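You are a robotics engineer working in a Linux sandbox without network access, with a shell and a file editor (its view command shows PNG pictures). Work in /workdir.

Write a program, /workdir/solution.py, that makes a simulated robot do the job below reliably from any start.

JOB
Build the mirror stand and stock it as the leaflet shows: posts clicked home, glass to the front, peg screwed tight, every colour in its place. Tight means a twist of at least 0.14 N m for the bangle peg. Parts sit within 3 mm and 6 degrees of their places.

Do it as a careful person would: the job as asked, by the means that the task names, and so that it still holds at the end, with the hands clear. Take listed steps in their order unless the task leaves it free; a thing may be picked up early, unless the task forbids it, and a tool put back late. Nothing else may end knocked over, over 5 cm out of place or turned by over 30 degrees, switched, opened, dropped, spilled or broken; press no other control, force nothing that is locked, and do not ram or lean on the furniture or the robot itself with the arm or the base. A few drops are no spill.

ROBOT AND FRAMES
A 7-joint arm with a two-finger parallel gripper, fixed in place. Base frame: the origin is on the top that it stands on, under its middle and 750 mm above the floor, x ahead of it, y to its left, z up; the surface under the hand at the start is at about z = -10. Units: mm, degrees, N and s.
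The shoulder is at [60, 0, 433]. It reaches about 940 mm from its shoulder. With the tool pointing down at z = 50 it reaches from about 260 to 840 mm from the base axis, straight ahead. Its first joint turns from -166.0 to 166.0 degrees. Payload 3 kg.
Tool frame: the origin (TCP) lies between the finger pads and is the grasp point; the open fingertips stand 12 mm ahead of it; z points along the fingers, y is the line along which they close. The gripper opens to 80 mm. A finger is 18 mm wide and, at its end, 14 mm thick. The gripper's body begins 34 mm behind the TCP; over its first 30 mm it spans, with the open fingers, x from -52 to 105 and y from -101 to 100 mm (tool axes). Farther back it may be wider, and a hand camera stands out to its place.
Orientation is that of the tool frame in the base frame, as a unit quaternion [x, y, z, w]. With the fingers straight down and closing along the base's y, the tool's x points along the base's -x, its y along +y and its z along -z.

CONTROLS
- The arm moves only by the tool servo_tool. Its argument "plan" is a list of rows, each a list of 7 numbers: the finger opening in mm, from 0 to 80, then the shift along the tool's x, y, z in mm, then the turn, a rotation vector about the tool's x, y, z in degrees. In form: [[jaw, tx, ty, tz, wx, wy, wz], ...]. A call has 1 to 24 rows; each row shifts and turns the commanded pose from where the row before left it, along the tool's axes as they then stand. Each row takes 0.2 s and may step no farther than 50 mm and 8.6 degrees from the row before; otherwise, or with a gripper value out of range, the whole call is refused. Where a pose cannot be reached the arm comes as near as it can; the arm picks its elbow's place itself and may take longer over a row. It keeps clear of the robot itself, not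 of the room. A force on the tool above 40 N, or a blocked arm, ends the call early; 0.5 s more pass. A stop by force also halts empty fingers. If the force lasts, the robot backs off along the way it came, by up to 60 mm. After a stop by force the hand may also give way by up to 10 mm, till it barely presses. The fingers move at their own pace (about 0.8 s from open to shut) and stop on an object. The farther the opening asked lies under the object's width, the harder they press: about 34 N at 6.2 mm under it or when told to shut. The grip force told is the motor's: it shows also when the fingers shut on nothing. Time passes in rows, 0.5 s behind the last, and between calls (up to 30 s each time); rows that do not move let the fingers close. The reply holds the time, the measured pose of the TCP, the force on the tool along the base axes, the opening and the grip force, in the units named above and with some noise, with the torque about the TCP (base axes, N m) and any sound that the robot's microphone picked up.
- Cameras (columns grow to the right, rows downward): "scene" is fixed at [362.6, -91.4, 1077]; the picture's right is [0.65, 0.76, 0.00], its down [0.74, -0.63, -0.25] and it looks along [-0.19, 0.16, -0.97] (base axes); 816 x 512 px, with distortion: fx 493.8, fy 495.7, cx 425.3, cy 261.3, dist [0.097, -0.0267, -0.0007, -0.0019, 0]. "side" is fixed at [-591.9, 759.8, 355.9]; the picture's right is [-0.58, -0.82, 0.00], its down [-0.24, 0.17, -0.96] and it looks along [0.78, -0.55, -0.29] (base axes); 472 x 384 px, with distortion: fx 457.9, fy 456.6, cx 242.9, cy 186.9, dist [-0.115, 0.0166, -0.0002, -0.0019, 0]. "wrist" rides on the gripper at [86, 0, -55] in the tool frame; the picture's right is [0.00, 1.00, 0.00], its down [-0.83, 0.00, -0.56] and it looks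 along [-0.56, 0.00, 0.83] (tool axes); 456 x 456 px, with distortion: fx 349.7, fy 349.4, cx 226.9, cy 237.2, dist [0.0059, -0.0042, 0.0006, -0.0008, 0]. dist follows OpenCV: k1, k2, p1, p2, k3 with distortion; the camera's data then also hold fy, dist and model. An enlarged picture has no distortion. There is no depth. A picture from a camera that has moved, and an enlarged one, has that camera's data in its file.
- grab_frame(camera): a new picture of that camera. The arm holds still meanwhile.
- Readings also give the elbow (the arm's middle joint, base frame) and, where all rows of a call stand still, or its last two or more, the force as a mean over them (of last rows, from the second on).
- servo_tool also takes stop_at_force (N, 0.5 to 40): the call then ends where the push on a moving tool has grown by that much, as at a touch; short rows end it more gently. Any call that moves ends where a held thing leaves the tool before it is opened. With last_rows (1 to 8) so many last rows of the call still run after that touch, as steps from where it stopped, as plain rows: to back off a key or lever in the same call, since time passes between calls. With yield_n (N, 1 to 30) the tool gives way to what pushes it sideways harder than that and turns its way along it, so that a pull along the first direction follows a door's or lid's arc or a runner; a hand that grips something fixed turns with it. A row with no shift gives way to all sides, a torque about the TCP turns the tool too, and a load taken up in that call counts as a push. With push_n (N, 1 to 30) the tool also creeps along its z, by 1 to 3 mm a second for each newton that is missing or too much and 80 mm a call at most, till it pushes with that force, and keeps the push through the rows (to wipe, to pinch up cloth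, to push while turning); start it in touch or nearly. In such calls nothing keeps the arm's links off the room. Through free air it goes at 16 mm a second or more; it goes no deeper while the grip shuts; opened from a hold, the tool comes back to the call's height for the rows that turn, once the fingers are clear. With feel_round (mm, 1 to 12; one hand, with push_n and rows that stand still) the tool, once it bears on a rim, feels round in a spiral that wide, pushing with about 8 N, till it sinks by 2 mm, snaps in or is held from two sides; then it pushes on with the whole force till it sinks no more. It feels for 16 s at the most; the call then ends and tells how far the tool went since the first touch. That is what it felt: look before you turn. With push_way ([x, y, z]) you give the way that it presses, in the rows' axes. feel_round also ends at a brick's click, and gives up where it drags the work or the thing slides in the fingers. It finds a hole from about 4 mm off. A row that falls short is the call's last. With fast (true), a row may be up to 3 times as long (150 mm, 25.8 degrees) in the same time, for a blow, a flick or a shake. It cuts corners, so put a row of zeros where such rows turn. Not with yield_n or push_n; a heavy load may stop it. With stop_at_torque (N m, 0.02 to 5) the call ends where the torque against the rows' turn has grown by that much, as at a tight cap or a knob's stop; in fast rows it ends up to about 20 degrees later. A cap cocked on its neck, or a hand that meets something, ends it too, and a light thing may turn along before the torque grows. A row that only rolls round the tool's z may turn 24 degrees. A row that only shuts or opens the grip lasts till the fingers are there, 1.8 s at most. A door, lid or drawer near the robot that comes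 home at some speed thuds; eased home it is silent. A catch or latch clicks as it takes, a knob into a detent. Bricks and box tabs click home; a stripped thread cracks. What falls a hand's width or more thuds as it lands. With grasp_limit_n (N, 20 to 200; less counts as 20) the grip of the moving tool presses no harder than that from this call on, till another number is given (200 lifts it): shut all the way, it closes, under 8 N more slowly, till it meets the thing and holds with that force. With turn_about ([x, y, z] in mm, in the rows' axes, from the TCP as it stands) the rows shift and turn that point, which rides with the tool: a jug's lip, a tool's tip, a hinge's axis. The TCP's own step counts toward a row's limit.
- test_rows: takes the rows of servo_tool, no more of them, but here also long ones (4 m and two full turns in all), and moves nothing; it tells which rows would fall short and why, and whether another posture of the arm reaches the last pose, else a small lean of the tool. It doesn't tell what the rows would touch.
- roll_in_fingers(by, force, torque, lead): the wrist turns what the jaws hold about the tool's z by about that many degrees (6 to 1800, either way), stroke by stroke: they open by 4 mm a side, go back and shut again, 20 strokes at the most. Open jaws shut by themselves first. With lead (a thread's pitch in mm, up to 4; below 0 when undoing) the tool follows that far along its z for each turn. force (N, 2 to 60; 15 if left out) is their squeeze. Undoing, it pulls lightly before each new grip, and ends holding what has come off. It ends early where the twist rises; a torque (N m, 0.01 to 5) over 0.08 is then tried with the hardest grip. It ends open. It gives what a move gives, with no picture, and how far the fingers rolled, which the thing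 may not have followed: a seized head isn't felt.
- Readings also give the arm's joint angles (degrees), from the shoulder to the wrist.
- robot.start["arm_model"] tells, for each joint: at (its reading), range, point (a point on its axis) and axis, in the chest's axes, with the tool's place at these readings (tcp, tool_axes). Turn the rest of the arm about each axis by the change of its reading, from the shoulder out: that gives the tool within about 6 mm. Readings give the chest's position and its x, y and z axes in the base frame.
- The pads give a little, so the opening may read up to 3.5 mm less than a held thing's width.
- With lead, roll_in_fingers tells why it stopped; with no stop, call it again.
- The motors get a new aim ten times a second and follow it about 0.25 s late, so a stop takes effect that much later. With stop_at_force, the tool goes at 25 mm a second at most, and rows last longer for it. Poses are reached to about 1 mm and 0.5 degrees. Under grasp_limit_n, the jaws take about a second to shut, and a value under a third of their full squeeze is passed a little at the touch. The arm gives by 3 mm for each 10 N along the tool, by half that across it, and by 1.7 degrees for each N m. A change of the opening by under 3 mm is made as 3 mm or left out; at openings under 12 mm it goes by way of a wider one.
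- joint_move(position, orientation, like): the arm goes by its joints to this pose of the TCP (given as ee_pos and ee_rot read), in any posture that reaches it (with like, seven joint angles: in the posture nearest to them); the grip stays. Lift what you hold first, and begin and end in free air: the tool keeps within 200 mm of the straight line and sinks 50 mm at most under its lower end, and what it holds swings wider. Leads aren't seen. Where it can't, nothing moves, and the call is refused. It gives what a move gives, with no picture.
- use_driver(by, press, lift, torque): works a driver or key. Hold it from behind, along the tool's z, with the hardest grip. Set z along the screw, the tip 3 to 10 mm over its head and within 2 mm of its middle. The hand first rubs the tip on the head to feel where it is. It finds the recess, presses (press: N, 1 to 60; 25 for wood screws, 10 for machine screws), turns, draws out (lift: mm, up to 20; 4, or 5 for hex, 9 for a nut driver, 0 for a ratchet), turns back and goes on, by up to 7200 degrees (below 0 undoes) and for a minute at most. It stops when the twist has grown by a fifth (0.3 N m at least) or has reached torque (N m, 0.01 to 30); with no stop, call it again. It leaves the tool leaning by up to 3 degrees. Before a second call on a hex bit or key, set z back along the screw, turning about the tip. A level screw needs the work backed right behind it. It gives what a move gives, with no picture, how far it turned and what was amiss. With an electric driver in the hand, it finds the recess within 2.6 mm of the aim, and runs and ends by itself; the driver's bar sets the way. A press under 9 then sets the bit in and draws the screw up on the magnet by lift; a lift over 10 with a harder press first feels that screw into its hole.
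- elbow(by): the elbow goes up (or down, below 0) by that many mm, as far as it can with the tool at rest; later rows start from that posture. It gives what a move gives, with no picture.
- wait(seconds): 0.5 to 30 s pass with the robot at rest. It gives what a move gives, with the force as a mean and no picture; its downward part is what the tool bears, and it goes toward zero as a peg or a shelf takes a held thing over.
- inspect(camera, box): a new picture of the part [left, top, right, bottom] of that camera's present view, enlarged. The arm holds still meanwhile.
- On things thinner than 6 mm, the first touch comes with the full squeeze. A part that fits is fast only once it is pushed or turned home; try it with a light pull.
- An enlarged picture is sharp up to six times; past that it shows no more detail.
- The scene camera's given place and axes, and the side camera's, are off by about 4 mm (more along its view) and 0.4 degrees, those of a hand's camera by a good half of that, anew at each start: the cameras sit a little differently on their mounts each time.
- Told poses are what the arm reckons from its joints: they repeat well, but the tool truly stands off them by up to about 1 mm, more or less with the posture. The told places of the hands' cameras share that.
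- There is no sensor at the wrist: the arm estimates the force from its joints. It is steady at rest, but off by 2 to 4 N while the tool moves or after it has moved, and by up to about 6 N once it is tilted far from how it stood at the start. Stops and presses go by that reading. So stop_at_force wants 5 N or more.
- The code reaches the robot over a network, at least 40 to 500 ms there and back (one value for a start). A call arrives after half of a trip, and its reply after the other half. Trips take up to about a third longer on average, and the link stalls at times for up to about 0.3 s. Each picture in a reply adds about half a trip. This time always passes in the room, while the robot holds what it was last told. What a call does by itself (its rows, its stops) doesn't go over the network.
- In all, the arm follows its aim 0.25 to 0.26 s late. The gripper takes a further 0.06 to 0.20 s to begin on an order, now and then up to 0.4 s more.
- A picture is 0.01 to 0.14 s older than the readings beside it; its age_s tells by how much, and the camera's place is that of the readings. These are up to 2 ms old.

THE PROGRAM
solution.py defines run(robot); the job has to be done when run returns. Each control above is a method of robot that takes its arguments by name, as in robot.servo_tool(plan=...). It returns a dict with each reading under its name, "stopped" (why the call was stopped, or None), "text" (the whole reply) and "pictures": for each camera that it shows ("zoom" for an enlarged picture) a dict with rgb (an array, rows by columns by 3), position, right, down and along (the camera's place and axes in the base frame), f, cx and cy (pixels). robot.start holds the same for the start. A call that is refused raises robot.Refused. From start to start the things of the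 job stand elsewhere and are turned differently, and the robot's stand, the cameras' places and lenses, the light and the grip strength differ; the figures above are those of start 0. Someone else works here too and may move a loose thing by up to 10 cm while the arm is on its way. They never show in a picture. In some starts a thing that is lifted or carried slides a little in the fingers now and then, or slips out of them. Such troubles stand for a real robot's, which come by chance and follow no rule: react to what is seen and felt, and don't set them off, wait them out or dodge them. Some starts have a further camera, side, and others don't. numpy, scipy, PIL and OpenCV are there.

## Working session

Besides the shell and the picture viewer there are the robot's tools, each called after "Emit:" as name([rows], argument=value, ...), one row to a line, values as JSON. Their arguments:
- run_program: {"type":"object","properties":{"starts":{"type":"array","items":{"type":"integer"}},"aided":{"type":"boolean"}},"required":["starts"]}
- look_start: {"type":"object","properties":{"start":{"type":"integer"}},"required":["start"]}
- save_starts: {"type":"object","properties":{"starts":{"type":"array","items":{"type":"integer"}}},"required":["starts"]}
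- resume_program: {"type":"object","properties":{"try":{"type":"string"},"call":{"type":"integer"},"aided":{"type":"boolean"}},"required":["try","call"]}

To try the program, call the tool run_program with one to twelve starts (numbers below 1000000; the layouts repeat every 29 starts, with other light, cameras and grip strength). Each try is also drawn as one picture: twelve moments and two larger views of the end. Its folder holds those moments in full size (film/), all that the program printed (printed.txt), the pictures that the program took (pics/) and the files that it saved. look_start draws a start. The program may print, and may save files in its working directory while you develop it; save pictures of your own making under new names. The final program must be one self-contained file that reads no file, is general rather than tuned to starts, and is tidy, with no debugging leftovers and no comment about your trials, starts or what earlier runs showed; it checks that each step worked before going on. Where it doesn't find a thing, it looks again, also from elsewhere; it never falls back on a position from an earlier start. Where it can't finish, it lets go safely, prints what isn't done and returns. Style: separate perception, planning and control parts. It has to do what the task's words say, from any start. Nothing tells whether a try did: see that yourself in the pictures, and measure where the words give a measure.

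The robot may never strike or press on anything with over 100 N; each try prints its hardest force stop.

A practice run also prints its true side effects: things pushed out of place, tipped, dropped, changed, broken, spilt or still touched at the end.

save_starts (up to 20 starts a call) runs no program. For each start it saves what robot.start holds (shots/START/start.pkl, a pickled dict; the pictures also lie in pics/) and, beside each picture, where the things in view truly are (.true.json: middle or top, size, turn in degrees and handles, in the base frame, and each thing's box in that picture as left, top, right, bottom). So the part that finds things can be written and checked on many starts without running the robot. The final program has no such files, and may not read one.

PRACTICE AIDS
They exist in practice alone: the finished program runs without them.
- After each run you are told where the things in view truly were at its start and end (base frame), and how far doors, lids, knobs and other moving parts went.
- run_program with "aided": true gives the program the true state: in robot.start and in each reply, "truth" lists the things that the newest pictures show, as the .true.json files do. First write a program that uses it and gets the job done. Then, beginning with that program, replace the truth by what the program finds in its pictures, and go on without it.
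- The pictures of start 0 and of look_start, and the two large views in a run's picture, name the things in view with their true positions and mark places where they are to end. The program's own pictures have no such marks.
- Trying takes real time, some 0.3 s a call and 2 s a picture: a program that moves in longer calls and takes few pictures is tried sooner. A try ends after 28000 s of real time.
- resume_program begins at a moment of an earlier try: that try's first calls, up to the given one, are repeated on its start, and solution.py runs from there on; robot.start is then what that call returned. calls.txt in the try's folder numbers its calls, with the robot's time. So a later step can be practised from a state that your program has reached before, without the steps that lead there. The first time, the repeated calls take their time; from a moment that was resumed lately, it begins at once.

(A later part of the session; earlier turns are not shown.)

```bash
cd /workdir && cat dev/parts/52_plan2.py; cat dev/vis.py dev/tr.py dev/ed.py dev/build.py dev/p.sh
```

```text
HOVER = 18.0  # height over a seat's entry at which a part is clear of it
BACK = 60.0  # the hand comes and goes this far in a straight line


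class Station:
    """A grasp on a part at some place: the tool's pose, posture and opening, and where the empty hand is clear."""

    def __init__(self, grasp, tool, height, opening, way, q, cost):
        self.grasp, self.tool, self.height, self.opening, self.q, self.cost = grasp, tool, height, opening, q, cost
        self.clear = shifted(tool, way * BACK)


def slid(poses, by):
    poses = np.array(poses)
    poses[..., :3, 3] += by
    return poses


def swept_clearance(moving, poses, by, fixed, enough=3.0):
    stops = np.concatenate([slid(poses, by * t) for t in (0.12, 0.3, 0.52, 0.76, 1)])
    return box_clearance(moving, stops, fixed, enough).reshape(5, -1).min(0)


def finger_room(tools, width, seat, taking, own, others, fixtures):
    """For each tool pose the best height over the seat and finger opening, with a cost."""
    best = np.tile([np.inf, 0, 0], (len(tools), 1))
    spares = (9, 6, 4, 2.8) if taking else (5, 2.8)
    openings = [min(80, max(14, width + 2 * spare)) for spare in spares]
    fit = [box_clearance(finger_boxes(opening), tools, own, 2.0) > 0.2 for opening in openings]
    for height in np.unique(np.append(np.arange(0, seat.sink, 2.0), seat.sink)):
        at = slid(tools, UP * height)
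        palm = np.zeros(len(at))
        hopeful = best[:, 0] > height / 12 + 0.15
        palm[hopeful] = box_clearance(PALM, at[hopeful], others, 12.0)
        for spare, opening, fits in zip(spares, openings, fit):
            cost = 1.5 * ramp(palm, 12, 2) ** 2 + height / 12 + (6 / spare ** 2 if taking else 0.3 / spare)
            k = np.flatnonzero((palm > 2) & fits & (cost < best[:, 0]))
            fingers = finger_boxes(opening, width)
            gap, fixed = (box_clearance(fingers, at[k], boxes, 5.0) for boxes in (others, fixtures))
            cost = cost[k] + 0.8 * ramp(gap, 4, 0.5) ** 2 + ramp(fixed - gap, 0, 3)
            better = (gap > 0.5) & (cost < best[k, 0])
            best[k[better]] = np.column_stack([cost[better], np.tile((height, opening), (better.sum(), 1))])
    return best.T


def free_ways(tools, hand, own, others):
    """For each tool pose a direction in which the hand gets clear; NaN where there is none."""
    ways = np.full((len(tools), 3), np.nan)
    for up in (0, 1, 100, -0.3):
        k = np.flatnonzero(np.isnan(ways[:, 0]))
        way = unit(up * UP - tools[k, :3, 2])
        free = ((swept_clearance(hand, tools[k], way * BACK, others) > 0.5)
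                & (swept_clearance(hand, tools[k], way * BACK, own) > -0.5))
        ways[k[free]] = way[free]
    return ways


def stations(world, part, seat, options, taking):
    """The grasps with which a part can be taken from a seat, or let go there."""
    obstacles = world.obstacles(part)
    others = (obstacles + STAND).within(seat.T[:3, 3], 400)
    own = part.kind.shape.boxes.at(seat.T)
    found = []
    for width in {g.width for g in options}:
        group = np.array([g for g in options if g.width == width])
        tools = np.array([seat.T @ g.T for g in group])
        k = (tools[:, 2, 2] < 0.15) & (abs(tools[:, 2, 1]) < 0.4)
        group, tools = group[k], tools[k]
        costs, heights, openings = finger_room(tools, width, seat, taking, own, others, world.fixtures() + STAND)
        for opening in np.unique(openings[np.isfinite(costs)]):
            k = np.flatnonzero(np.isfinite(costs) & (openings == opening))
            at, rise = slid(tools[k], UP * heights[k, None]), UP * (seat.entry + HOVER - heights[k, None])
            ways = free_ways(at, PALM + finger_boxes(opening), own, others)
            free = ~np.isnan(ways[:, 0]) & (swept_clearance(PALM + finger_boxes(width), at, rise, others) > 0.5)
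            if free.any():
                k, at, rise, ways = k[free], at[free], rise[free], ways[free]
                q, extra = postures_through(at, (ways * BACK, rise), obstacles)
                extra += costs[k] + 3 * abs(at[:, 2, 1]) + [g.cost / 2 + world.mistrust(T) for g, T in zip(group[k], at)]
                found += [Station(*row) for row in zip(group[k], at, heights[k], openings[k], ways, q, extra)
                          if np.isfinite(row[-1])]
    return found


def postures_through(tools, shifts, obstacles):
    """Postures at the tool poses from which the arm can also go by each of the shifts, and their costs."""
    ends = [tools] + [slid(tools, by) for by in shifts]
    best, cost = np.full((len(tools), 7), np.nan), np.full(len(tools), np.inf)
    k = np.arange(len(tools))
    for first in ends:
        seed, least = postures(first[k], obstacles)
        k, seed, least = k[np.isfinite(least)], seed[np.isfinite(least)], least[np.isfinite(least)]
        if len(k):
            qs = [solve_joints(end[k], seed) for end in ends]
            trial = np.max([least] + [np.where(arm_clearance(q, obstacles) > 5, posture_cost(q), np.inf) for q in qs], 0)
            better = trial < cost[k]
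            best[k[better]], cost[k[better]] = qs[0][better], trial[better]
            k = k[trial > least + 1]
        if not len(k):
            break
    return best, cost


def cheapest_pair(takes, gives):
    cheapest = {s.grasp.family: s for s in sorted(gives, key=lambda s: -s.cost)}
    pairs = [(a.cost + cheapest[a.grasp.family].cost, a, cheapest[a.grasp.family])
             for a in takes if a.grasp.family in cheapest]
    return min(pairs, key=lambda pair: pair[0], default=(np.inf, None, None))


def related(kind, found):
    families = {s.grasp.family for s in found}
    return [g for g in kind.grasps if g.family in families]


def present_seat(part, T):
    """The seat that a part at T has to be lifted out of."""
    return Seat(T, part.kind.stand if T[2, 2] > 0.9 else 0.0)


def free_places(world, part, attitudes, near):
    """Seats on the table, tray or board where a part has room, handiest first."""
    places = [world.parts_tray @ pose(x, y) for x in (-70, 0, 70) for y in (-48, 0, 48)]
    places += [world.board @ pose(x, y, -BOARD_THICKNESS) for x in range(-550, 551, 100) for y in (-125, -215, -305)]
    places += [world.board @ pose(x, y) for x, y in ((-50, 12), (10, 12), (135, 20), (-140, 48), (0, 30))]
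    places = np.array([T @ A for T in places for A in attitudes])
    room = box_clearance(part.kind.shape.boxes, slid(places, 12 * UP), world.obstacles(part) + STAND)
    level = box_clearance(part.kind.shape.boxes.grown(1.0), slid(places, 3.5 * UP), world.fixtures())
    places = sorted(places[(room > 9) & (level > 0) & world.over_table(places[:, :3, 3])],
                    key=lambda T: abs(norm(T[:2, 3] - SHOULDER[:2]) - 430) + 0.3 * apart(T, near)[0])
    return [Seat(T, 0.0, 1.0) for T in places]


def resting_places(world, part, near):
    """Seats where a part can be stood upright in order to take it anew."""
    if part.name in BRUSH_STANDS:
        seats = [Seat(world.stock_tray @ pose(*xy), BRUSH_STAND_HEIGHT, 14.0) for xy in BRUSH_STANDS.values()]
        taken = [p.T[:3, 3] for p in world.parts.values() if p is not part and p.T is not None]
        return [seat for seat in seats if norm(np.array(taken) - seat.T[:3, 3]).min() > 15]
    if part.kind.stand:
        return []
    return free_places(world, part, [pose(yaw=a) for a in ((0,) if part.kind.round else (0, 45, 90, 135))], near)[:12]


DETOUR = 5.0  # the cost of setting a part down on its way


def plan_transfer(world, part, T, seat, gives):
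    """How to take a part at T, and where to let go: at its seat, or first upright at a resting place."""
    kind = part.kind
    takes = stations(world, part, present_seat(part, T), kind.grasps, True)
    best = (*cheapest_pair(takes, gives), seat)
    if takes and gives:
        least = DETOUR + min(s.cost for s in takes) + min(s.cost for s in gives)
        for rest in resting_places(world, part, T) if best[0] > least + 1.5 else ():
            cost, take, give = cheapest_pair(takes, stations(world, part, rest, related(kind, takes), False))
            if cost + DETOUR < best[0]:
                cost += DETOUR + cheapest_pair(stations(world, part, rest, related(kind, gives), True), gives)[0]
                best = min(best, (cost, take, give, rest), key=lambda plan: plan[0])
            if best[0] < least + 2.5:
                break
    return best, takes


def roll_range(tool, q, obstacles):
    """How far the hand is free to roll back and forth about its axis."""
    hand, limits = PALM + finger_boxes(56), []
    for angles in np.outer((-1, 1), np.arange(0, 121, 5.0)):
        free = box_clearance(hand, [tool @ pose(yaw=a) for a in angles], obstacles + STAND, 8.0) > 6
        free &= (q[6] + angles > JOINT_RANGE[6, 0] + 5) & (q[6] + angles < JOINT_RANGE[6, 1] - 5)
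        limits.append(angles[max(np.cumprod(free).sum() - 1, 0)])
    return limits


def giving_stations(world, part, seat, options):
    """The stations at a seat; at a thread the hand has to stand along it and have room for its strokes."""
    if not seat.threaded:
        return stations(world, part, seat, options, False)
    found = stations(world, part, seat, [g for g in options if g.lean < 3 and norm(g.T[:2, 3]) < 3], False)
    obstacles = world.obstacles(part).within(seat.T[:3, 3], 300)
    for station in found:
        station.cost += 100 / max(np.ptp(roll_range(station.tool, station.q, obstacles)), 1)
    return found


def plan_release(world, part, grasp, seat):
    """The best station at which a part can be let go as it is held, or None."""
    options = [Grasp(pose(yaw=a) @ grasp.T, grasp.width) for a in part.kind.turns]
    return min(giving_stations(world, part, seat, options), key=lambda station: station.cost, default=None)


def plan_poke(world, part):
    """The best station at which the shut fingers stand on top of an upright part, or None."""
    options = grasps([(0, 0, part.kind.height + 11, 0)], range(0, 360, 45), (0, 10, 20), 0)
    return min(stations(world, part, Seat(part.T), options, False), key=lambda station: station.cost, default=None)


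def plan_move(world, part, seat):
    """The next move that brings a part toward its seat: (cost, station to take, station to give, seat)."""
    gives = giving_stations(world, part, seat, part.kind.grasps)
    best, takes = plan_transfer(world, part, part.T, seat, gives)
    if takes and gives and best[0] > 3 * DETOUR and part.T[2, 2] < 0.5:
        lying = shifted(part.T, -part.middle)
        lying = raised(lying, -part.kind.shape.edges.at(lying).points[:, 2].min())
        for rest in free_places(world, part, [pose(yaw=a) @ lying for a in range(0, 360, 60)], part.T)[:18]:
            cost, take, give = cheapest_pair(takes, stations(world, part, rest, related(part.kind, takes), False))
            if cost + DETOUR < best[0]:
                cost += DETOUR + plan_transfer(world, part, rest.T, seat, gives)[0][0]
                if cost < best[0]:
                    return cost, take, give, rest
    return best


ROOMY = 18.0  # the gap kept on the way from place to place
ABOVE_LOOSE_THINGS = 140.0  # and the height over the table


def joint_line(a, b, step=3.0):
    return np.linspace(a, b, 2 + int(abs(b - a).max() / step))


def exits(q, gaps):
    """Paths that lead from a posture up into free air, each with a cost; the plainest ones come first."""
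    tool = arm_frames(q)[0, 7]
    out = unit((tool[:3, 3] - SHOULDER) * (1, 1, 0))
    side, back = np.cross(UP, out), -tool[:3, 2]
    least = min(4.0, gaps(q)[0] - 0.7)
    lengths = np.append([7, 14], np.arange(25.0, 330, 20))
    ways = [UP, UP + back, UP + 0.4 * out, UP - out, UP + side, UP - side, back, UP + out, UP - 3 * out,
            UP + 3 * side, UP - 3 * side, UP + 3 * out]
    for n, (lean, way) in enumerate(itertools.product((0, 0.15, -0.15), ways)):
        tools = np.array([turn(*side * lean * d) @ tool for d in lengths])
        tools[:, :3, 3] = tool[:3, 3] + unit(way) * lengths[:, None]
        path = np.vstack([q, solve_joints(tools, q)])
        gap = gaps(path)
        reached = np.cumprod((gap > least) & (abs(np.diff(path, axis=0, prepend=q[None])).max(1) < 30))
        found = [(lengths[k - 1] + 10 * n, path[:k + 1]) for k in (4, 6, 8, 11, 14, 18) if reached[k] and gap[k] > ROOMY]
        if n == 0 and gap[0] > ROOMY:
            found.insert(0, (0.0, path[:1]))
        for cost, path in found[::-2]:
            heading = yaw_of(shifted(arm_frames(path[-1])[0, 7], -SHOULDER), 3)
            high = np.array([np.clip(heading, -150, 110), -12, 0, 128, 0, 64, path[-1, 6]])
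            onward = joint_line(path[-1], high)
            if gaps(onward).min() > ROOMY:
                found.append((cost + 400, np.vstack([path, onward])))
        yield found


def plan_path(world, start, goal, load):
    """Joint angles from one posture to another that keep the arm and its load clear of everything."""
    obstacles = world.obstacles()
    corners = load.corners()

    def gaps(path):
        tools = arm_frames(np.nan_to_num(path))[:, 7]
        return np.minimum(box_clearance(load, tools, obstacles + STAND + TRUNK), arm_clearance(path, obstacles))

    def passable(path):
        tools = arm_frames(path)[:, 7]
        if norm(apply(tools[0], corners) - apply(tools[-1], corners)).max() < 40 and len(path) < 8:
            gap = gaps(path)
            return gap.min() > min(10, gap[0] - 1, gap[-1] - 1)
        lowest = (tools[:, 2, :3] @ corners.T + tools[:, 2, 3:]).min()
        return lowest > world.table + ABOVE_LOOSE_THINGS and gaps(path[::4]).min() > ROOMY and gaps(path).min() > ROOMY

    if passable(joint_line(start, goal)):
        return joint_line(start, goal)
    ups, downs = [], []
    for new_ups, new_downs in zip(exits(start, gaps), exits(goal, gaps)):
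        pairs = [*itertools.product(new_ups, downs + new_downs), *itertools.product(ups, new_downs)]
        for (_, up), (_, down) in sorted(pairs, key=lambda pair: pair[0][0] + pair[1][0]):
            across = joint_line(up[-1], down[-1])
            if passable(across):
                return np.vstack([up, across, down[::-1]])
        ups, downs = ups + new_ups, downs + new_downs
    return None


def comes_through(world, q, tools, planned):
    """Whether the arm, led by its tool alone, stays clear and ends in a posture about as good as the planned one."""
    path = [q]
    for tool in tools:
        path.append(solve_joints(tool[None], path[-1])[0])
    gaps = arm_clearance(np.array(path), world.obstacles())
    return gaps.min() > min(3, gaps[0] - 1) and posture_cost(path[-1]) < posture_cost(planned) + 1.2


def legs(world, path, load):
    """Splits a path into short swings by the joints and stretches where it is too tight for those."""
    tools = arm_frames(path)[:, 7]
    roomy = box_clearance(load, tools, world.obstacles() + STAND + TRUNK) > ROOMY

    def swings(a, b):
        share = np.append(0, np.cumsum(norm(np.diff(path[a:b + 1], axis=0))))[:, None]
        straight = arm_frames(path[a] + share / max(share[-1, 0], 1e-9) * (path[b] - path[a]))[:, 7]
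        stray = abs((straight - tools[a:b + 1]) * (100, 100, 100, 1)).max()
        return roomy[a:b + 1].all() and stray < 6 and abs(path[b] - path[a]).max() < 42

    a = 0
    while a < len(path) - 1:
        b, swing = a + 1, swings(a, a + 1)
        while b < len(path) - 1 and (swings(a, b + 1) if swing else not swings(b, b + 1)):
            b += 1
        yield path[a:b + 1], swing
        a = b


def plan_view(world, now, points, distance, earlier=(), slant=20.0, load=Boxes(), ignore=()):
    """A posture from which the wrist camera sees the points, unlike the earlier camera poses."""
    target = points.mean(0)
    obstacles = world.obstacles()
    options = [(tilt, d, pose(*target, yaw) @ DOWN @ turn(y=34 - tilt) @ CAMERA @ pose(z=-d))
               for yaw in range(0, 360, 20) for tilt in (-15, 0, 15, 30, 42) for d in distance * np.array([1, 1.3])]
    cameras = np.array([C for _, _, C in options])
    cameras[:, :3, 3] = target - cameras[:, :3, 2] * np.array([d for _, d, _ in options])[:, None]
    tools = cameras @ inv(CAMERA)
    q, cost = postures(tools, obstacles, 25.0)
    cost[box_clearance(PALM + finger_boxes(80) + load, tools, obstacles + STAND, 40.0) < 35] = np.inf
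    cost += [abs(tilt - slant) / 25 + 3 * (d / distance - 1) for tilt, d, _ in options]
    blinds = world.obstacles(*ignore).grown(-1.0) + STAND + TRUNK
    for k in np.flatnonzero(np.isfinite(cost)):
        cost[k] += 5 * blinds.hide(points, cameras[k, :3, 3]).mean() + abs(q[k] - now).max() / 150
        cost[k] += sum(3 * ramp(norm(rotvec(inv(C) @ cameras[k])), 80, 0)
                       + 2 * ramp(angle_between(C[:3, 2], cameras[k, :3, 2]), 30, 0) for C in earlier)
    return q[cost.argmin()] if np.isfinite(cost.min()) else None
from sol import *
from mont import mont
import pickle,json,glob
def load_pic(path):
    d=json.load(open(path[:-4]+'.json'));d['rgb']=cv2.imread(path)[...,::-1];return d
def draw(view,items,s=1,trust=None):
    im=cv2.resize(np.ascontiguousarray(view.rgb[...,::-1]).astype(np.uint8),None,fx=s,fy=s,interpolation=cv2.INTER_CUBIC)
    for shape,T in items:
        rows=shape.visible(apply(inv(T),view.eye))
        for u,v in (view.project(apply(T,rows[:,:3]))+.5)*s-.5:
            if abs(u)<5000 and abs(v)<5000: cv2.circle(im,(int(u*16),int(v*16)),12,(0,255,0),-1,cv2.LINE_AA,4)
    return im
def ortho(view,T,x0,x1,y0,y1,res,grid=10):
    xs=np.arange(x0,x1,res);ys=np.arange(y1,y0,-res);X,Y=np.meshgrid(xs,ys)
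    im=sample(view.rgb,view.project(apply(T,np.dstack([X,Y,0*X]))))[...,::-1]
    im=np.ascontiguousarray(255*(im/255)**.75).astype(np.uint8)
    if grid:
      o=im.copy()
      for g in np.arange(np.ceil(x0/grid)*grid,x1,grid):
        u=int(round((g-x0)/res));cv2.line(o,(u,0),(u,9999),(0,255,0),1)
      for g in np.arange(np.ceil(y0/grid)*grid,y1,grid):
        u=int(round((y1-g)/res));cv2.line(o,(0,u),(9999,u),(0,255,0),1)
      im=cv2.addWeighted(im,.75,o,.25,0)
      for g in np.arange(np.ceil(x0/grid)*grid,x1,grid): cv2.putText(im,'%g'%g,(int((g-x0)/res)+1,10),0,.33,(0,255,255))
      for g in np.arange(np.ceil(y0/grid)*grid,y1,grid): cv2.putText(im,'%g'%g,(0,int((y1-g)/res)-1),0,.33,(0,255,255))
    return im
def revive(d,mount=None):
    v=View.__new__(View);v.__dict__.update(d);v.blinds=Boxes();v._edge_maps={}
    if mount is not None: v.T=v.told@mount
    return v
def unplain(o):
    if isinstance(o,list): return [unplain(x) for x in o]
    if not isinstance(o,dict): return o
    if '_b' in o: return Boxes(o['T'],o['half'])
    if '_s' in o: return Shape(Edges(np.pad(o['rows'],((0,0),(0,14-o['rows'].shape[1])))),unplain(o['boxes']))
    if '_v' in o:
        t=o['told'];v=View(dict(right=t[:3,0],down=t[:3,1],along=t[:3,2],position=t[:3,3],f=o['f'],cx=o['centre'][0],cy=o['centre'][1],rgb=cv2.imdecode(o['png'],1)))
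        v.T=o['T'];v.tool=o.get('tool');v.joints=o.get('joints');v.blinds=unplain(o['blinds']);return v
    if '_w' in o:
        W=World();W.__dict__.update(o['f'])
        for k,v in o['p'].items(): W.parts[k].__dict__.update(v)
        return W
    return {k:unplain(v) for k,v in o.items()}
def kept(run,*tags):
    f=open(glob.glob(f'/workdir/runs/{int(run):03d}_*/kept.pkl')[0],'rb')
    while True:
        try: d=pickle.load(f)
        except EOFError: return
        if d['tag'] in tags: yield unplain(d)
def calls(run):
    f=open(glob.glob(f'/workdir/runs/{int(run):03d}_*/calls.pkl')[0],'rb')
    while True:
        try: yield pickle.load(f)
        except EOFError: return
import json,glob,pickle
def truth(s):
    out=[]
    for c in ('scene','side','wrist'):
        try: T=json.load(open(f'/workdir/shots/{s}/pics/000_{c}.true.json'))['things']
        except Exception: continue
        for t in T:
            if not any(o['name']==t['name'] and o['centre']==t['centre'] for o in out): out.append(t)
    return out
def sub(path,a,b,n=1):
    import glob
    if '/' not in path: path=glob.glob(f'/workdir/dev/parts/{path}*')[0]
    s=open(path).read();assert a in s,(path,a);open(path,'w').write(s.replace(a,b) if n==0 else s.replace(a,b,n))
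def between(path,a,b,new):
    import glob
    if '/' not in path: path=glob.glob(f'/workdir/dev/parts/{path}*')[0]
    s=open(path).read();i=s.index(a);j=len(s) if b is None else s.index(b,i+1);open(path,'w').write(s[:i]+new+s[j:])
import glob,sys
src=''.join(open(f).read() for f in sorted(glob.glob('/workdir/dev/parts/*.py')))
open('/workdir/dev/sol.py','w').write(src+'\nnp.set_printoptions(precision=2,suppress=True,linewidth=200)\nVERBOSE=[1]\ndef log(*a):\n    if VERBOSE: print(*[round(float(x),2) if isinstance(x,(float,np.floating)) else x for x in a])\ndef keep(*a,**k): pass\n')
if len(sys.argv)>1:
    extra='' if sys.argv[1]=='final' else '\n\n'+''.join(open('/workdir/dev/'+a).read() for a in sys.argv[1:])
    open('/workdir/solution.py','w').write(src+extra)
d=$(ls -d /workdir/runs/${1}* | tail -1); echo $d; sed 's/  */ /g' $d/printed.txt | grep -v '^ *$' | cut -c1-${2:-200}
```

Emit:
run_program(starts=[0,2,4,5,7,13,20,22,25,28,34,35], aided=true)

```text
start 0: the program ran to its end; ended at 119 s after 54 calls; force stops 0; side effects: none; picture: runs/026_start0/film.png
truly, at the start (base frame, mm): mirror middle [65.0, 486.0, 58.0], turned -62.0 degrees; top rail middle [-98.0, 400.0, 10.0], turned -62.0 degrees; bangle middle [523.0, -55.0, 4.0], turned -51.0 degrees; lipstick rack middle [325.0, -93.0, 10.0], turned -51.0 degrees; brush holder middle [227.0, -199.0, 13.0], turned 37.0 degrees; red lipstick middle [441.0, -16.0, 32.0], turned -85.0 degrees; pink lipstick middle [436.0, 123.0, 26.0], turned 117.0 degrees; orange lipstick middle [354.0, 2.0, 32.0], turned 160.0 degrees; purple lipstick middle [384.0, -65.0, 32.0], turned -104.0 degrees; teal nail polish middle [392.0, 19.0, 29.0], turned -51.0 degrees; yellow nail polish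 middle [431.0, -129.0, 29.0], turned 7.0 degrees; black powder brush middle [442.0, 60.0, 58.0], turned -51.0 degrees; white blusher brush middle [477.0, 18.0, 58.0], turned -51.0 degrees; grooved post middle [-52.0, 492.0, 70.0], turned -62.0 degrees; grooved post middle [-23.0, 440.0, 70.0], turned -62.0 degrees; bangle peg middle [9.0, 378.0, 22.0], turned 118.0 degrees
truly, at the end (base frame, mm): mirror middle [65.0, 486.0, 58.0], turned -62.0 degrees; top rail middle [-98.0, 400.0, 10.0], turned -62.0 degrees; bangle middle [523.0, -55.0, 4.0], turned -51.0 degrees; lipstick rack middle [325.0, -93.0, 10.0], turned -51.0 degrees; brush holder middle [227.0, -199.0, 13.0], turned 37.0 degrees; red lipstick middle [441.0, -16.0, 32.0], turned -85.0 degrees; pink lipstick middle [436.0, 123.0, 26.0], turned 117.0 degrees; orange lipstick middle [354.0, 2.0, 32.0], turned 160.0 degrees; purple lipstick middle [384.0, -65.0, 32.0], turned -104.0 degrees; teal nail polish middle [392.0, 19.0, 29.0], turned -51.0 degrees; yellow nail polish middle [431.0, -129.0, 29.0], turned 7.0 degrees; black powder brush middle [442.0, 60.0, 58.0], turned -51.0 degrees; white blusher brush middle [477.0, 18.0, 58.0], turned -51.0 degrees; grooved post middle [-52.0, 492.0, 70.0], turned -62.0 degrees; grooved post middle [-23.0, 440.0, 70.0], turned -62.0 degrees; bangle peg middle [9.0, 378.0, 22.0], turned 118.0 degrees
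                                                                                                                                                                                                                                                                                                                                                                                                                                                                                                                                                                                                                                                                                                                                                                                                                                                                                                                                                                                                                                                                                                                                                                                                                                                                                                                                                                                                                                                                                                                                                                                                                                                                                                                                                                                                                                                                                                                                                                                                                                                                                                                                                                                                                                                                                                             
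open: ['first post', 'second post', 'mirror', 'top rail', 'bangle peg', 'brush holder', 'lipstick rack', 'red lipstick', 'pink lipstick', 'orange lipstick', 'purple lipstick', 'teal nail polish', 'yellow nail polish', 'bangle', 'black powder brush', 'white blusher brush'] 99 s

start 2: the program ran to its end; ended at 98 s after 59 calls; force stops 0; side effects: none; picture: runs/026_start2/film.png
truly, at the start (base frame, mm): mirror middle [367.0, 296.0, 67.0], turned -100.0 degrees; top rail middle [184.0, 327.0, 19.0], turned -100.0 degrees; bangle middle [370.0, -423.0, 13.0], turned -91.0 degrees; lipstick rack middle [195.0, -325.0, 19.0], turned -91.0 degrees; brush holder middle [215.0, -435.0, 28.0], turned -91.0 degrees; red lipstick middle [256.0, -356.0, 41.0], turned -91.0 degrees; pink lipstick middle [258.0, -266.0, 41.0], turned -91.0 degrees; orange lipstick middle [293.0, -435.0, 41.0], turned 150.0 degrees; purple lipstick middle [244.0, -310.0, 41.0], turned -169.0 degrees; teal nail polish middle [327.0, -273.0, 38.0], turned -41.0 degrees; yellow nail polish middle [316.0, -342.0, 38.0], turned -91.0 degrees; black powder brush middle [408.0, -245.0, 17.0], turned 75.0 degrees; white blusher brush middle [382.0, -338.0, 67.0], turned -91.0 degrees; grooved post middle [278.0, 372.0, 79.0], turned -100.0 degrees; grooved post middle [268.0, 313.0, 79.0], turned -100.0 degrees; bangle peg middle [250.0, 259.0, 25.0], turned -66.0 degrees
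truly, at the end (base frame, mm): mirror middle [367.0, 296.0, 67.0], turned -100.0 degrees; top rail middle [184.0, 327.0, 19.0], turned -100.0 degrees; bangle middle [370.0, -423.0, 13.0], turned -91.0 degrees; lipstick rack middle [195.0, -325.0, 19.0], turned -91.0 degrees; brush holder middle [215.0, -435.0, 28.0], turned -91.0 degrees; red lipstick middle [256.0, -356.0, 41.0], turned -91.0 degrees; pink lipstick middle [258.0, -266.0, 41.0], turned -91.0 degrees; orange lipstick middle [293.0, -435.0, 41.0], turned 150.0 degrees; purple lipstick middle [244.0, -310.0, 41.0], turned -169.0 degrees; teal nail polish middle [327.0, -273.0, 38.0], turned -41.0 degrees; yellow nail polish middle [316.0, -342.0, 38.0], turned -91.0 degrees; black powder brush middle [408.0, -245.0, 17.0], turned 75.0 degrees; white blusher brush middle [382.0, -338.0, 67.0], turned -91.0 degrees; grooved post middle [278.0, 372.0, 79.0], turned -100.0 degrees; grooved post middle [268.0, 313.0, 79.0], turned -100.0 degrees; bangle peg middle [250.0, 259.0, 25.0], turned -66.0 degrees
                                                                                                                                                                                                                                                                                                                                                                                                                                                                                                                                                                                                                                                                                                                                                                                                                                                                                                                                                                                                                                                                                                                                                                                                                                                                                                                                                                 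                                                                                                                                                                                                                                                                                                                                                                                                                                                                                                                                                                                                                                                                                                                                                                                                                                                                                                                                            
open: ['first post', 'second post', 'mirror', 'top rail', 'bangle peg', 'brush holder', 'lipstick rack', 'red lipstick', 'pink lipstick', 'orange lipstick', 'purple lipstick', 'teal nail polish', 'yellow nail polish', 'bangle', 'black powder brush', 'white blusher brush'] 91 s

start 4: the program ran to its end; ended at 131 s after 64 calls; force stops 0; side effects: none; picture: runs/026_start4/film.png
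truly, at the start (base frame, mm): mirror middle [24.0, 460.0, 64.0], turned -42.0 degrees; top rail middle [-101.0, 323.0, 16.0], turned -42.0 degrees; bangle middle [571.0, -2.0, 10.0], turned -39.0 degrees; lipstick rack middle [281.0, -133.0, 10.0], turned -26.0 degrees; brush holder middle [469.0, -128.0, 24.0], turned -105.0 degrees; red lipstick middle [511.0, -87.0, 38.0], turned 93.0 degrees; pink lipstick middle [378.0, 6.0, 38.0], turned -39.0 degrees; orange lipstick middle [514.0, -40.0, 38.0], turned -39.0 degrees; purple lipstick middle [410.0, -33.0, 38.0], turned 26.0 degrees; teal nail polish middle [427.0, 44.0, 35.0], turned -39.0 degrees; yellow nail polish middle [474.0, 6.0, 35.0], turned -39.0 degrees; black powder brush middle [471.0, 159.0, 7.0], turned -119.0 degrees; white blusher brush middle [511.0, 59.0, 63.0], turned -39.0 degrees; grooved post middle [-88.0, 427.0, 76.0], turned -42.0 degrees; grooved post middle [-44.0, 386.0, 76.0], turned -42.0 degrees; bangle peg middle [8.0, 339.0, 28.0], turned 138.0 degrees
truly, at the end (base frame, mm): mirror middle [24.0, 460.0, 64.0], turned -42.0 degrees; top rail middle [-101.0, 323.0, 16.0], turned -42.0 degrees; bangle middle [571.0, -2.0, 10.0], turned -39.0 degrees; lipstick rack middle [281.0, -133.0, 10.0], turned -26.0 degrees; brush holder middle [469.0, -128.0, 24.0], turned -105.0 degrees; red lipstick middle [511.0, -87.0, 38.0], turned 93.0 degrees; pink lipstick middle [378.0, 6.0, 38.0], turned -39.0 degrees; orange lipstick middle [514.0, -40.0, 38.0], turned -39.0 degrees; purple lipstick middle [410.0, -33.0, 38.0], turned 26.0 degrees; teal nail polish middle [427.0, 44.0, 35.0], turned -39.0 degrees; yellow nail polish middle [474.0, 6.0, 35.0], turned -39.0 degrees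; black powder brush middle [471.0, 159.0, 7.0], turned -119.0 degrees; white blusher brush middle [511.0, 59.0, 63.0], turned -39.0 degrees; grooved post middle [-88.0, 427.0, 76.0], turned -42.0 degrees; grooved post middle [-44.0, 386.0, 76.0], turned -42.0 degrees; bangle peg middle [8.0, 339.0, 28.0], turned 138.0 degrees
                                                                                                                                                                                                                                                                                                                                                                                                                                                                                                                                                                                                                                                                                                                                                                                                                                                                                                                                                                                                                                                                                                                                                                                                                                                                                                                                                                                                                                                                                                                                                                                                                                                                                                                                                                                                                                                                                                                                                                                                                                                                                                                                                       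                                                                                                                                                      
open: ['first post', 'second post', 'mirror', 'top rail', 'bangle peg', 'brush holder', 'lipstick rack', 'red lipstick', 'pink lipstick', 'orange lipstick', 'purple lipstick', 'teal nail polish', 'yellow nail polish', 'bangle', 'black powder brush', 'white blusher brush'] 95 s

start 5: the program ran to its end; ended at 83 s after 53 calls; force stops 0; side effects: none; picture: runs/026_start5/film.png
truly, at the start (base frame, mm): mirror middle [826.0, 390.0, 61.0], turned -126.0 degrees; top rail middle [676.0, 498.0, 13.0], turned -126.0 degrees; bangle middle [329.0, -194.0, 7.0], turned -139.0 degrees; lipstick rack middle [286.0, 2.0, 13.0], turned -139.0 degrees; brush holder middle [224.0, -98.0, 21.0], turned -125.0 degrees; red lipstick middle [309.0, -140.0, 35.0], turned 25.0 degrees; pink lipstick middle [296.0, -77.0, 35.0], turned -74.0 degrees; orange lipstick middle [275.0, -153.0, 35.0], turned 131.0 degrees; purple lipstick middle [338.0, -35.0, 35.0], turned -139.0 degrees; teal nail polish middle [399.0, -61.0, 32.0], turned -139.0 degrees; yellow nail polish middle [354.0, -100.0, 32.0], turned -139.0 degrees; black powder brush middle [451.0, -132.0, 12.0], turned 134.0 degrees; white blusher brush middle [400.0, -146.0, 60.0], turned -139.0 degrees; grooved post middle [780.0, 497.0, 73.0], turned -126.0 degrees; grooved post middle [745.0, 449.0, 73.0], turned -126.0 degrees; bangle peg middle [715.0, 388.0, 19.0], turned -8.0 degrees
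truly, at the end (base frame, mm): mirror middle [826.0, 390.0, 61.0], turned -126.0 degrees; top rail middle [676.0, 498.0, 13.0], turned -126.0 degrees; bangle middle [329.0, -194.0, 7.0], turned -139.0 degrees; lipstick rack middle [286.0, 2.0, 13.0], turned -139.0 degrees; brush holder middle [224.0, -98.0, 21.0], turned -125.0 degrees; red lipstick middle [309.0, -140.0, 35.0], turned 25.0 degrees; pink lipstick middle [296.0, -77.0, 35.0], turned -74.0 degrees; orange lipstick middle [275.0, -153.0, 35.0], turned 131.0 degrees; purple lipstick middle [338.0, -35.0, 35.0], turned -139.0 degrees; teal nail polish middle [399.0, -61.0, 32.0], turned -139.0 degrees; yellow nail polish middle [354.0, -100.0, 32.0], turned -139.0 degrees; black powder brush middle [451.0, -132.0, 12.0], turned 134.0 degrees; white blusher brush middle [400.0, -146.0, 60.0], turned -139.0 degrees; grooved post middle [780.0, 497.0, 73.0], turned -126.0 degrees; grooved post middle [745.0, 449.0, 73.0], turned -126.0 degrees; bangle peg middle [715.0, 388.0, 19.0], turned -8.0 degrees
                                                                                                                                                                                                                                                                                                                                                                                                                                                                                                                                                                                                                                                                                                                                                                                                                                                                                                                                                                                                                                                                                                                                                                                                                                                                                                                                                                    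                                                                                                                                                                                                                                                                                                                                                                                                                                                                                                                                                                                                                                                                                                                                                                                                                                                                                                                                         
open: ['first post', 'second post', 'mirror', 'top rail', 'bangle peg', 'brush holder', 'lipstick rack', 'red lipstick', 'pink lipstick', 'orange lipstick', 'purple lipstick', 'teal nail polish', 'yellow nail polish', 'bangle', 'black powder brush', 'white blusher brush'] 66 s

start 7: the program ran to its end; ended at 88 s after 56 calls; force stops 0; side effects: none; picture: runs/026_start7/film.png
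truly, at the start (base frame, mm): mirror middle [395.0, 390.0, 62.0], turned -90.0 degrees; top rail middle [112.0, 288.0, 7.0], turned -2.0 degrees; bangle middle [373.0, -356.0, 8.0], turned -97.0 degrees; lipstick rack middle [221.0, -232.0, 14.0], turned 92.0 degrees; brush holder middle [217.0, -352.0, 23.0], turned -97.0 degrees; red lipstick middle [267.0, -277.0, 36.0], turned -97.0 degrees; pink lipstick middle [278.0, -188.0, 36.0], turned -97.0 degrees; orange lipstick middle [442.0, -133.0, 30.0], turned -164.0 degrees; purple lipstick middle [272.0, -232.0, 36.0], turned -97.0 degrees; teal nail polish middle [298.0, -358.0, 33.0], turned -145.0 degrees; yellow nail polish middle [348.0, -277.0, 33.0], turned -156.0 degrees; black powder brush middle [551.0, -248.0, 6.0], turned 122.0 degrees; white blusher brush middle [393.0, -273.0, 62.0], turned -97.0 degrees; grooved post middle [294.0, 450.0, 75.0], turned -90.0 degrees; grooved post middle [295.0, 390.0, 75.0], turned -90.0 degrees; bangle peg middle [295.0, 320.0, 26.0], turned 90.0 degrees
truly, at the end (base frame, mm): mirror middle [395.0, 390.0, 62.0], turned -90.0 degrees; top rail middle [112.0, 288.0, 7.0], turned -2.0 degrees; bangle middle [373.0, -356.0, 8.0], turned -97.0 degrees; lipstick rack middle [221.0, -232.0, 14.0], turned 92.0 degrees; brush holder middle [217.0, -352.0, 23.0], turned -97.0 degrees; red lipstick middle [267.0, -277.0, 36.0], turned -97.0 degrees; pink lipstick middle [278.0, -188.0, 36.0], turned -97.0 degrees; orange lipstick middle [442.0, -133.0, 30.0], turned -164.0 degrees; purple lipstick middle [272.0, -232.0, 36.0], turned -97.0 degrees; teal nail polish middle [298.0, -358.0, 33.0], turned -145.0 degrees; yellow nail polish middle [348.0, -277.0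, 33.0], turned -156.0 degrees; black powder brush middle [551.0, -248.0, 6.0], turned 122.0 degrees; white blusher brush middle [393.0, -273.0, 62.0], turned -97.0 degrees; grooved post middle [294.0, 450.0, 75.0], turned -90.0 degrees; grooved post middle [295.0, 390.0, 75.0], turned -90.0 degrees; bangle peg middle [295.0, 320.0, 26.0], turned 90.0 degrees
                                                                                                                                                                                                                                                                                                                                                                                                                                                                                                                                                                                                                                                                                                                                                                                                                                                                                                                                                                                                                                                                                                                                                                                                                                                                                                                                                                                                                                                                                                                                                                                                                                                                                                                                                                                                                                                                                                                                                                                                                                                                                                                      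                                                                                                                                                                                       
open: ['first post', 'second post', 'mirror', 'top rail', 'bangle peg', 'brush holder', 'lipstick rack', 'red lipstick', 'pink lipstick', 'orange lipstick', 'purple lipstick', 'teal nail polish', 'yellow nail polish', 'bangle', 'black powder brush', 'white blusher brush'] 85 s

start 13: the program ran to its end; ended at 105 s after 56 calls; force stops 0; side effects: none; picture: runs/026_start13/film.png
truly, at the start (base frame, mm): mirror middle [366.0, 102.0, 66.0], turned -85.0 degrees; top rail middle [182.0, 87.0, 18.0], turned -85.0 degrees; bangle middle [350.0, -603.0, 12.0], turned -91.0 degrees; lipstick rack middle [35.0, -411.0, 12.0], turned 51.0 degrees; brush holder middle [61.0, -608.0, 20.0], turned -145.0 degrees; red lipstick middle [236.0, -535.0, 40.0], turned -91.0 degrees; pink lipstick middle [239.0, -445.0, 40.0], turned -91.0 degrees; orange lipstick middle [262.0, -594.0, 40.0], turned 54.0 degrees; purple lipstick middle [238.0, -490.0, 40.0], turned -91.0 degrees; teal nail polish middle [298.0, -462.0, 37.0], turned -91.0 degrees; yellow nail polish middle [297.0, -522.0, 37.0], turned -91.0 degrees; black powder brush middle [363.0, -464.0, 65.0], turned -91.0 degrees; white blusher brush middle [362.0, -519.0, 65.0], turned -91.0 degrees; grooved post middle [262.0, 154.0, 78.0], turned -85.0 degrees; grooved post middle [267.0, 94.0, 78.0], turned -85.0 degrees; bangle peg middle [272.0, 24.0, 30.0], turned 95.0 degrees
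truly, at the end (base frame, mm): mirror middle [366.0, 102.0, 66.0], turned -85.0 degrees; top rail middle [182.0, 87.0, 18.0], turned -85.0 degrees; bangle middle [350.0, -603.0, 12.0], turned -91.0 degrees; lipstick rack middle [35.0, -411.0, 12.0], turned 51.0 degrees; brush holder middle [61.0, -608.0, 20.0], turned -145.0 degrees; red lipstick middle [236.0, -535.0, 40.0], turned -91.0 degrees; pink lipstick middle [239.0, -445.0, 40.0], turned -91.0 degrees; orange lipstick middle [262.0, -594.0, 40.0], turned 54.0 degrees; purple lipstick middle [238.0, -490.0, 40.0], turned -91.0 degrees; teal nail polish middle [298.0, -462.0, 37.0], turned -91.0 degrees; yellow nail polish middle [297.0, -522.0, 37.0], turned -91.0 degrees; black powder brush middle [363.0, -464.0, 65.0], turned -91.0 degrees; white blusher brush middle [362.0, -519.0, 65.0], turned -91.0 degrees; grooved post middle [262.0, 154.0, 78.0], turned -85.0 degrees; grooved post middle [267.0, 94.0, 78.0], turned -85.0 degrees; bangle peg middle [272.0, 24.0, 30.0], turned 95.0 degrees
                                                                                                                                                                                                                                                                                                                                                                                                                                                                                                                                                                                                                                                                                                                                                                                                                                                                                                                                                                                                                                                                                                                                                                                                                                                                                                                                                                            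                                                                                                                                                                                                                                                                                                                                                                                                                                                                                                                                                                                                                                                                                                                                                                                                                                                                                                                                 
open: ['first post', 'second post', 'mirror', 'top rail', 'bangle peg', 'brush holder', 'lipstick rack', 'red lipstick', 'pink lipstick', 'orange lipstick', 'purple lipstick', 'teal nail polish', 'yellow nail polish', 'bangle', 'black powder brush', 'white blusher brush'] 85 s

start 20: the program ran to its end; ended at 96 s after 56 calls; force stops 0; side effects: none; picture: runs/026_start20/film.png
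truly, at the start (base frame, mm): mirror middle [78.0, 432.0, 65.0], turned -45.0 degrees; top rail middle [-52.0, 300.0, 17.0], turned -45.0 degrees; bangle middle [595.0, -76.0, 11.0], turned -44.0 degrees; lipstick rack middle [404.0, -137.0, 17.0], turned -44.0 degrees; brush holder middle [498.0, -198.0, 26.0], turned -44.0 degrees; red lipstick middle [387.0, -59.0, 39.0], turned -88.0 degrees; pink lipstick middle [555.0, -155.0, 39.0], turned -173.0 degrees; orange lipstick middle [478.0, -274.0, 33.0], turned 148.0 degrees; purple lipstick middle [543.0, -112.0, 39.0], turned -72.0 degrees; teal nail polish middle [456.0, -18.0, 36.0], turned -44.0 degrees; yellow nail polish middle [499.0, -60.0, 36.0], turned -44.0 degrees; black powder brush middle [497.0, 95.0, 8.0], turned -111.0 degrees; white blusher brush middle [541.0, -10.0, 65.0], turned -44.0 degrees; grooved post middle [-35.0, 403.0, 77.0], turned -45.0 degrees; grooved post middle [8.0, 361.0, 77.0], turned -45.0 degrees; bangle peg middle [49.0, 296.0, 23.0], turned -18.0 degrees
truly, at the end (base frame, mm): mirror middle [78.0, 432.0, 65.0], turned -45.0 degrees; top rail middle [-52.0, 300.0, 17.0], turned -45.0 degrees; bangle middle [595.0, -76.0, 11.0], turned -44.0 degrees; lipstick rack middle [404.0, -137.0, 17.0], turned -44.0 degrees; brush holder middle [498.0, -198.0, 26.0], turned -44.0 degrees; red lipstick middle [387.0, -59.0, 39.0], turned -88.0 degrees; pink lipstick middle [555.0, -155.0, 39.0], turned -173.0 degrees; orange lipstick middle [478.0, -274.0, 33.0], turned 148.0 degrees; purple lipstick middle [543.0, -112.0, 39.0], turned -72.0 degrees; teal nail polish middle [456.0, -18.0, 36.0], turned -44.0 degrees; yellow nail polish middle [499.0, -60.0, 36.0], turned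 -44.0 degrees; black powder brush middle [497.0, 95.0, 8.0], turned -111.0 degrees; white blusher brush middle [541.0, -10.0, 65.0], turned -44.0 degrees; grooved post middle [-35.0, 403.0, 77.0], turned -45.0 degrees; grooved post middle [8.0, 361.0, 77.0], turned -45.0 degrees; bangle peg middle [49.0, 296.0, 23.0], turned -18.0 degrees
                                                                                                                                                                                                                                                                                                                                                                                                                                                                                                                                                                                                                                                                                                                                                                                                                                                                                                                                                                                                                                                                                                                                                                                                                                                                                                                                                                                                                                                                                                                                                                                                                                                                                                                                                                                                                                                                                                                                                                                                                                                                                                                                          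                                                                                                                                                                   
open: ['first post', 'second post', 'mirror', 'top rail', 'bangle peg', 'brush holder', 'lipstick rack', 'red lipstick', 'pink lipstick', 'orange lipstick', 'purple lipstick', 'teal nail polish', 'yellow nail polish', 'bangle', 'black powder brush', 'white blusher brush'] 73 s

start 22: the program ran to its end; ended at 99 s after 54 calls; force stops 0; side effects: none; picture: runs/026_start22/film.png
truly, at the start (base frame, mm): mirror middle [363.0, -34.0, 60.0], turned -95.0 degrees; top rail middle [178.0, -17.0, 12.0], turned -95.0 degrees; bangle middle [320.0, -741.0, 6.0], turned -99.0 degrees; lipstick rack middle [62.0, -575.0, 6.0], turned 33.0 degrees; brush holder middle [165.0, -732.0, 21.0], turned -99.0 degrees; red lipstick middle [246.0, -745.0, 34.0], turned 9.0 degrees; pink lipstick middle [230.0, -570.0, 34.0], turned -99.0 degrees; orange lipstick middle [401.0, -659.0, 28.0], turned -99.0 degrees; purple lipstick middle [223.0, -615.0, 34.0], turned -99.0 degrees; teal nail polish middle [292.0, -605.0, 31.0], turned 35.0 degrees; yellow nail polish middle [278.0, -653.0, 31.0], turned -99.0 degrees; black powder brush middle [385.0, -579.0, 10.0], turned 50.0 degrees; white blusher brush middle [343.0, -658.0, 60.0], turned -99.0 degrees; grooved post middle [268.0, 35.0, 72.0], turned -95.0 degrees; grooved post middle [263.0, -25.0, 72.0], turned -95.0 degrees; bangle peg middle [257.0, -95.0, 24.0], turned 85.0 degrees
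truly, at the end (base frame, mm): mirror middle [363.0, -34.0, 60.0], turned -95.0 degrees; top rail middle [178.0, -17.0, 12.0], turned -95.0 degrees; bangle middle [320.0, -741.0, 6.0], turned -99.0 degrees; lipstick rack middle [62.0, -575.0, 6.0], turned 33.0 degrees; brush holder middle [165.0, -732.0, 21.0], turned -99.0 degrees; red lipstick middle [246.0, -745.0, 34.0], turned 9.0 degrees; pink lipstick middle [230.0, -570.0, 34.0], turned -99.0 degrees; orange lipstick middle [401.0, -659.0, 28.0], turned -99.0 degrees; purple lipstick middle [223.0, -615.0, 34.0], turned -99.0 degrees; teal nail polish middle [292.0, -605.0, 31.0], turned 35.0 degrees; yellow nail polish middle [278.0, -653.0, 31.0], turned -99.0 degrees; black powder brush middle [385.0, -579.0, 10.0], turned 50.0 degrees; white blusher brush middle [343.0, -658.0, 60.0], turned -99.0 degrees; grooved post middle [268.0, 35.0, 72.0], turned -95.0 degrees; grooved post middle [263.0, -25.0, 72.0], turned -95.0 degrees; bangle peg middle [257.0, -95.0, 24.0], turned 85.0 degrees
                                                                                                                                                                                                                                                                                                                                                                                                                                                                                                                                                                                                                                                                                                                                                                                                                                                                                                                                                                                                                                                                                                                                                                                                                                                                                                                                                                               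                                                                                                                                                                                                                                                                                                                                                                                                                                                                                                                                                                                                                                                                                                                                                                                                                                                                                                                              
open: ['first post', 'second post', 'mirror', 'top rail', 'bangle peg', 'brush holder', 'lipstick rack', 'red lipstick', 'pink lipstick', 'orange lipstick', 'purple lipstick', 'teal nail polish', 'yellow nail polish', 'bangle', 'black powder brush', 'white blusher brush'] 83 s

start 25: the program ran to its end; ended at 104 s after 59 calls; force stops 0; side effects: none; picture: runs/026_start25/film.png
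truly, at the start (base frame, mm): mirror middle [9.0, 492.0, 68.0], turned -46.0 degrees; top rail middle [-124.0, 365.0, 20.0], turned -46.0 degrees; bangle middle [547.0, 41.0, 14.0], turned -39.0 degrees; lipstick rack middle [297.0, -188.0, 14.0], turned 152.0 degrees; brush holder middle [461.0, -89.0, 29.0], turned -39.0 degrees; red lipstick middle [424.0, -7.0, 42.0], turned -39.0 degrees; pink lipstick middle [359.0, 68.0, 42.0], turned -55.0 degrees; orange lipstick middle [514.0, -38.0, 42.0], turned -169.0 degrees; purple lipstick middle [390.0, 21.0, 42.0], turned -39.0 degrees; teal nail polish middle [416.0, 120.0, 39.0], turned -141.0 degrees; yellow nail polish middle [456.0, 33.0, 39.0], turned 94.0 degrees; black powder brush middle [463.0, 207.0, 11.0], turned -83.0 degrees; white blusher brush middle [488.0, 102.0, 68.0], turned -39.0 degrees; grooved post middle [-104.0, 467.0, 80.0], turned -46.0 degrees; grooved post middle [-63.0, 423.0, 80.0], turned -46.0 degrees; bangle peg middle [6.0, 382.0, 26.0], turned 90.0 degrees
truly, at the end (base frame, mm): mirror middle [9.0, 492.0, 68.0], turned -46.0 degrees; top rail middle [-124.0, 365.0, 20.0], turned -46.0 degrees; bangle middle [547.0, 41.0, 14.0], turned -39.0 degrees; lipstick rack middle [297.0, -188.0, 14.0], turned 152.0 degrees; brush holder middle [461.0, -89.0, 29.0], turned -39.0 degrees; red lipstick middle [424.0, -7.0, 42.0], turned -39.0 degrees; pink lipstick middle [359.0, 68.0, 42.0], turned -55.0 degrees; orange lipstick middle [514.0, -38.0, 42.0], turned -169.0 degrees; purple lipstick middle [390.0, 21.0, 42.0], turned -39.0 degrees; teal nail polish middle [416.0, 120.0, 39.0], turned -141.0 degrees; yellow nail polish middle [456.0, 33.0, 39.0], turned 94.0 degrees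; black powder brush middle [463.0, 207.0, 11.0], turned -83.0 degrees; white blusher brush middle [488.0, 102.0, 68.0], turned -39.0 degrees; grooved post middle [-104.0, 467.0, 80.0], turned -46.0 degrees; grooved post middle [-63.0, 423.0, 80.0], turned -46.0 degrees; bangle peg middle [6.0, 382.0, 26.0], turned 90.0 degrees
                                                                                                                                                                                                                                                                                                                                                                                                                                                                                                                                                                                                                                                                                                                                                                                                                                                                                                                                                                                                                                                                                                                                                                                                                                                                                                                                                                                                                                                                                                                                                                                                                                                                                                                                                                                                                                                                                                                                                                                                                                                                                                                                                      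                                                                                                                                                       
open: ['first post', 'second post', 'mirror', 'top rail', 'bangle peg', 'brush holder', 'lipstick rack', 'red lipstick', 'pink lipstick', 'orange lipstick', 'purple lipstick', 'teal nail polish', 'yellow nail polish', 'bangle', 'black powder brush', 'white blusher brush'] 95 s

start 28: the program ran to its end; ended at 110 s after 54 calls; force stops 0; side effects: none; picture: runs/026_start28/film.png
truly, at the start (base frame, mm): mirror middle [64.0, 497.0, 65.0], turned -44.0 degrees; top rail middle [-64.0, 363.0, 17.0], turned -44.0 degrees; bangle middle [570.0, 26.0, 11.0], turned 172.0 degrees; lipstick rack middle [374.0, -36.0, 17.0], turned -47.0 degrees; brush holder middle [238.0, -95.0, 20.0], turned -175.0 degrees; red lipstick middle [450.0, -17.0, 39.0], turned 60.0 degrees; pink lipstick middle [425.0, 7.0, 39.0], turned -128.0 degrees; orange lipstick middle [471.0, -78.0, 39.0], turned 13.0 degrees; purple lipstick middle [538.0, -58.0, 39.0], turned 29.0 degrees; teal nail polish middle [450.0, 84.0, 36.0], turned 164.0 degrees; yellow nail polish middle [473.0, 36.0, 36.0], turned -47.0 degrees; black powder brush middle [514.0, 121.0, 14.0], turned -140.0 degrees; white blusher brush middle [517.0, 84.0, 65.0], turned -47.0 degrees; grooved post middle [-48.0, 466.0, 77.0], turned -44.0 degrees; grooved post middle [-5.0, 424.0, 77.0], turned -44.0 degrees; bangle peg middle [46.0, 376.0, 29.0], turned 136.0 degrees
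truly, at the end (base frame, mm): mirror middle [64.0, 497.0, 65.0], turned -44.0 degrees; top rail middle [-64.0, 363.0, 17.0], turned -44.0 degrees; bangle middle [570.0, 26.0, 11.0], turned 172.0 degrees; lipstick rack middle [374.0, -36.0, 17.0], turned -47.0 degrees; brush holder middle [238.0, -95.0, 20.0], turned -175.0 degrees; red lipstick middle [450.0, -17.0, 39.0], turned 60.0 degrees; pink lipstick middle [425.0, 7.0, 39.0], turned -128.0 degrees; orange lipstick middle [471.0, -78.0, 39.0], turned 13.0 degrees; purple lipstick middle [538.0, -58.0, 39.0], turned 29.0 degrees; teal nail polish middle [450.0, 84.0, 36.0], turned 164.0 degrees; yellow nail polish middle [473.0, 36.0, 36.0], turned -47.0 degrees; black powder brush middle [514.0, 121.0, 14.0], turned -140.0 degrees; white blusher brush middle [517.0, 84.0, 65.0], turned -47.0 degrees; grooved post middle [-48.0, 466.0, 77.0], turned -44.0 degrees; grooved post middle [-5.0, 424.0, 77.0], turned -44.0 degrees; bangle peg middle [46.0, 376.0, 29.0], turned 136.0 degrees
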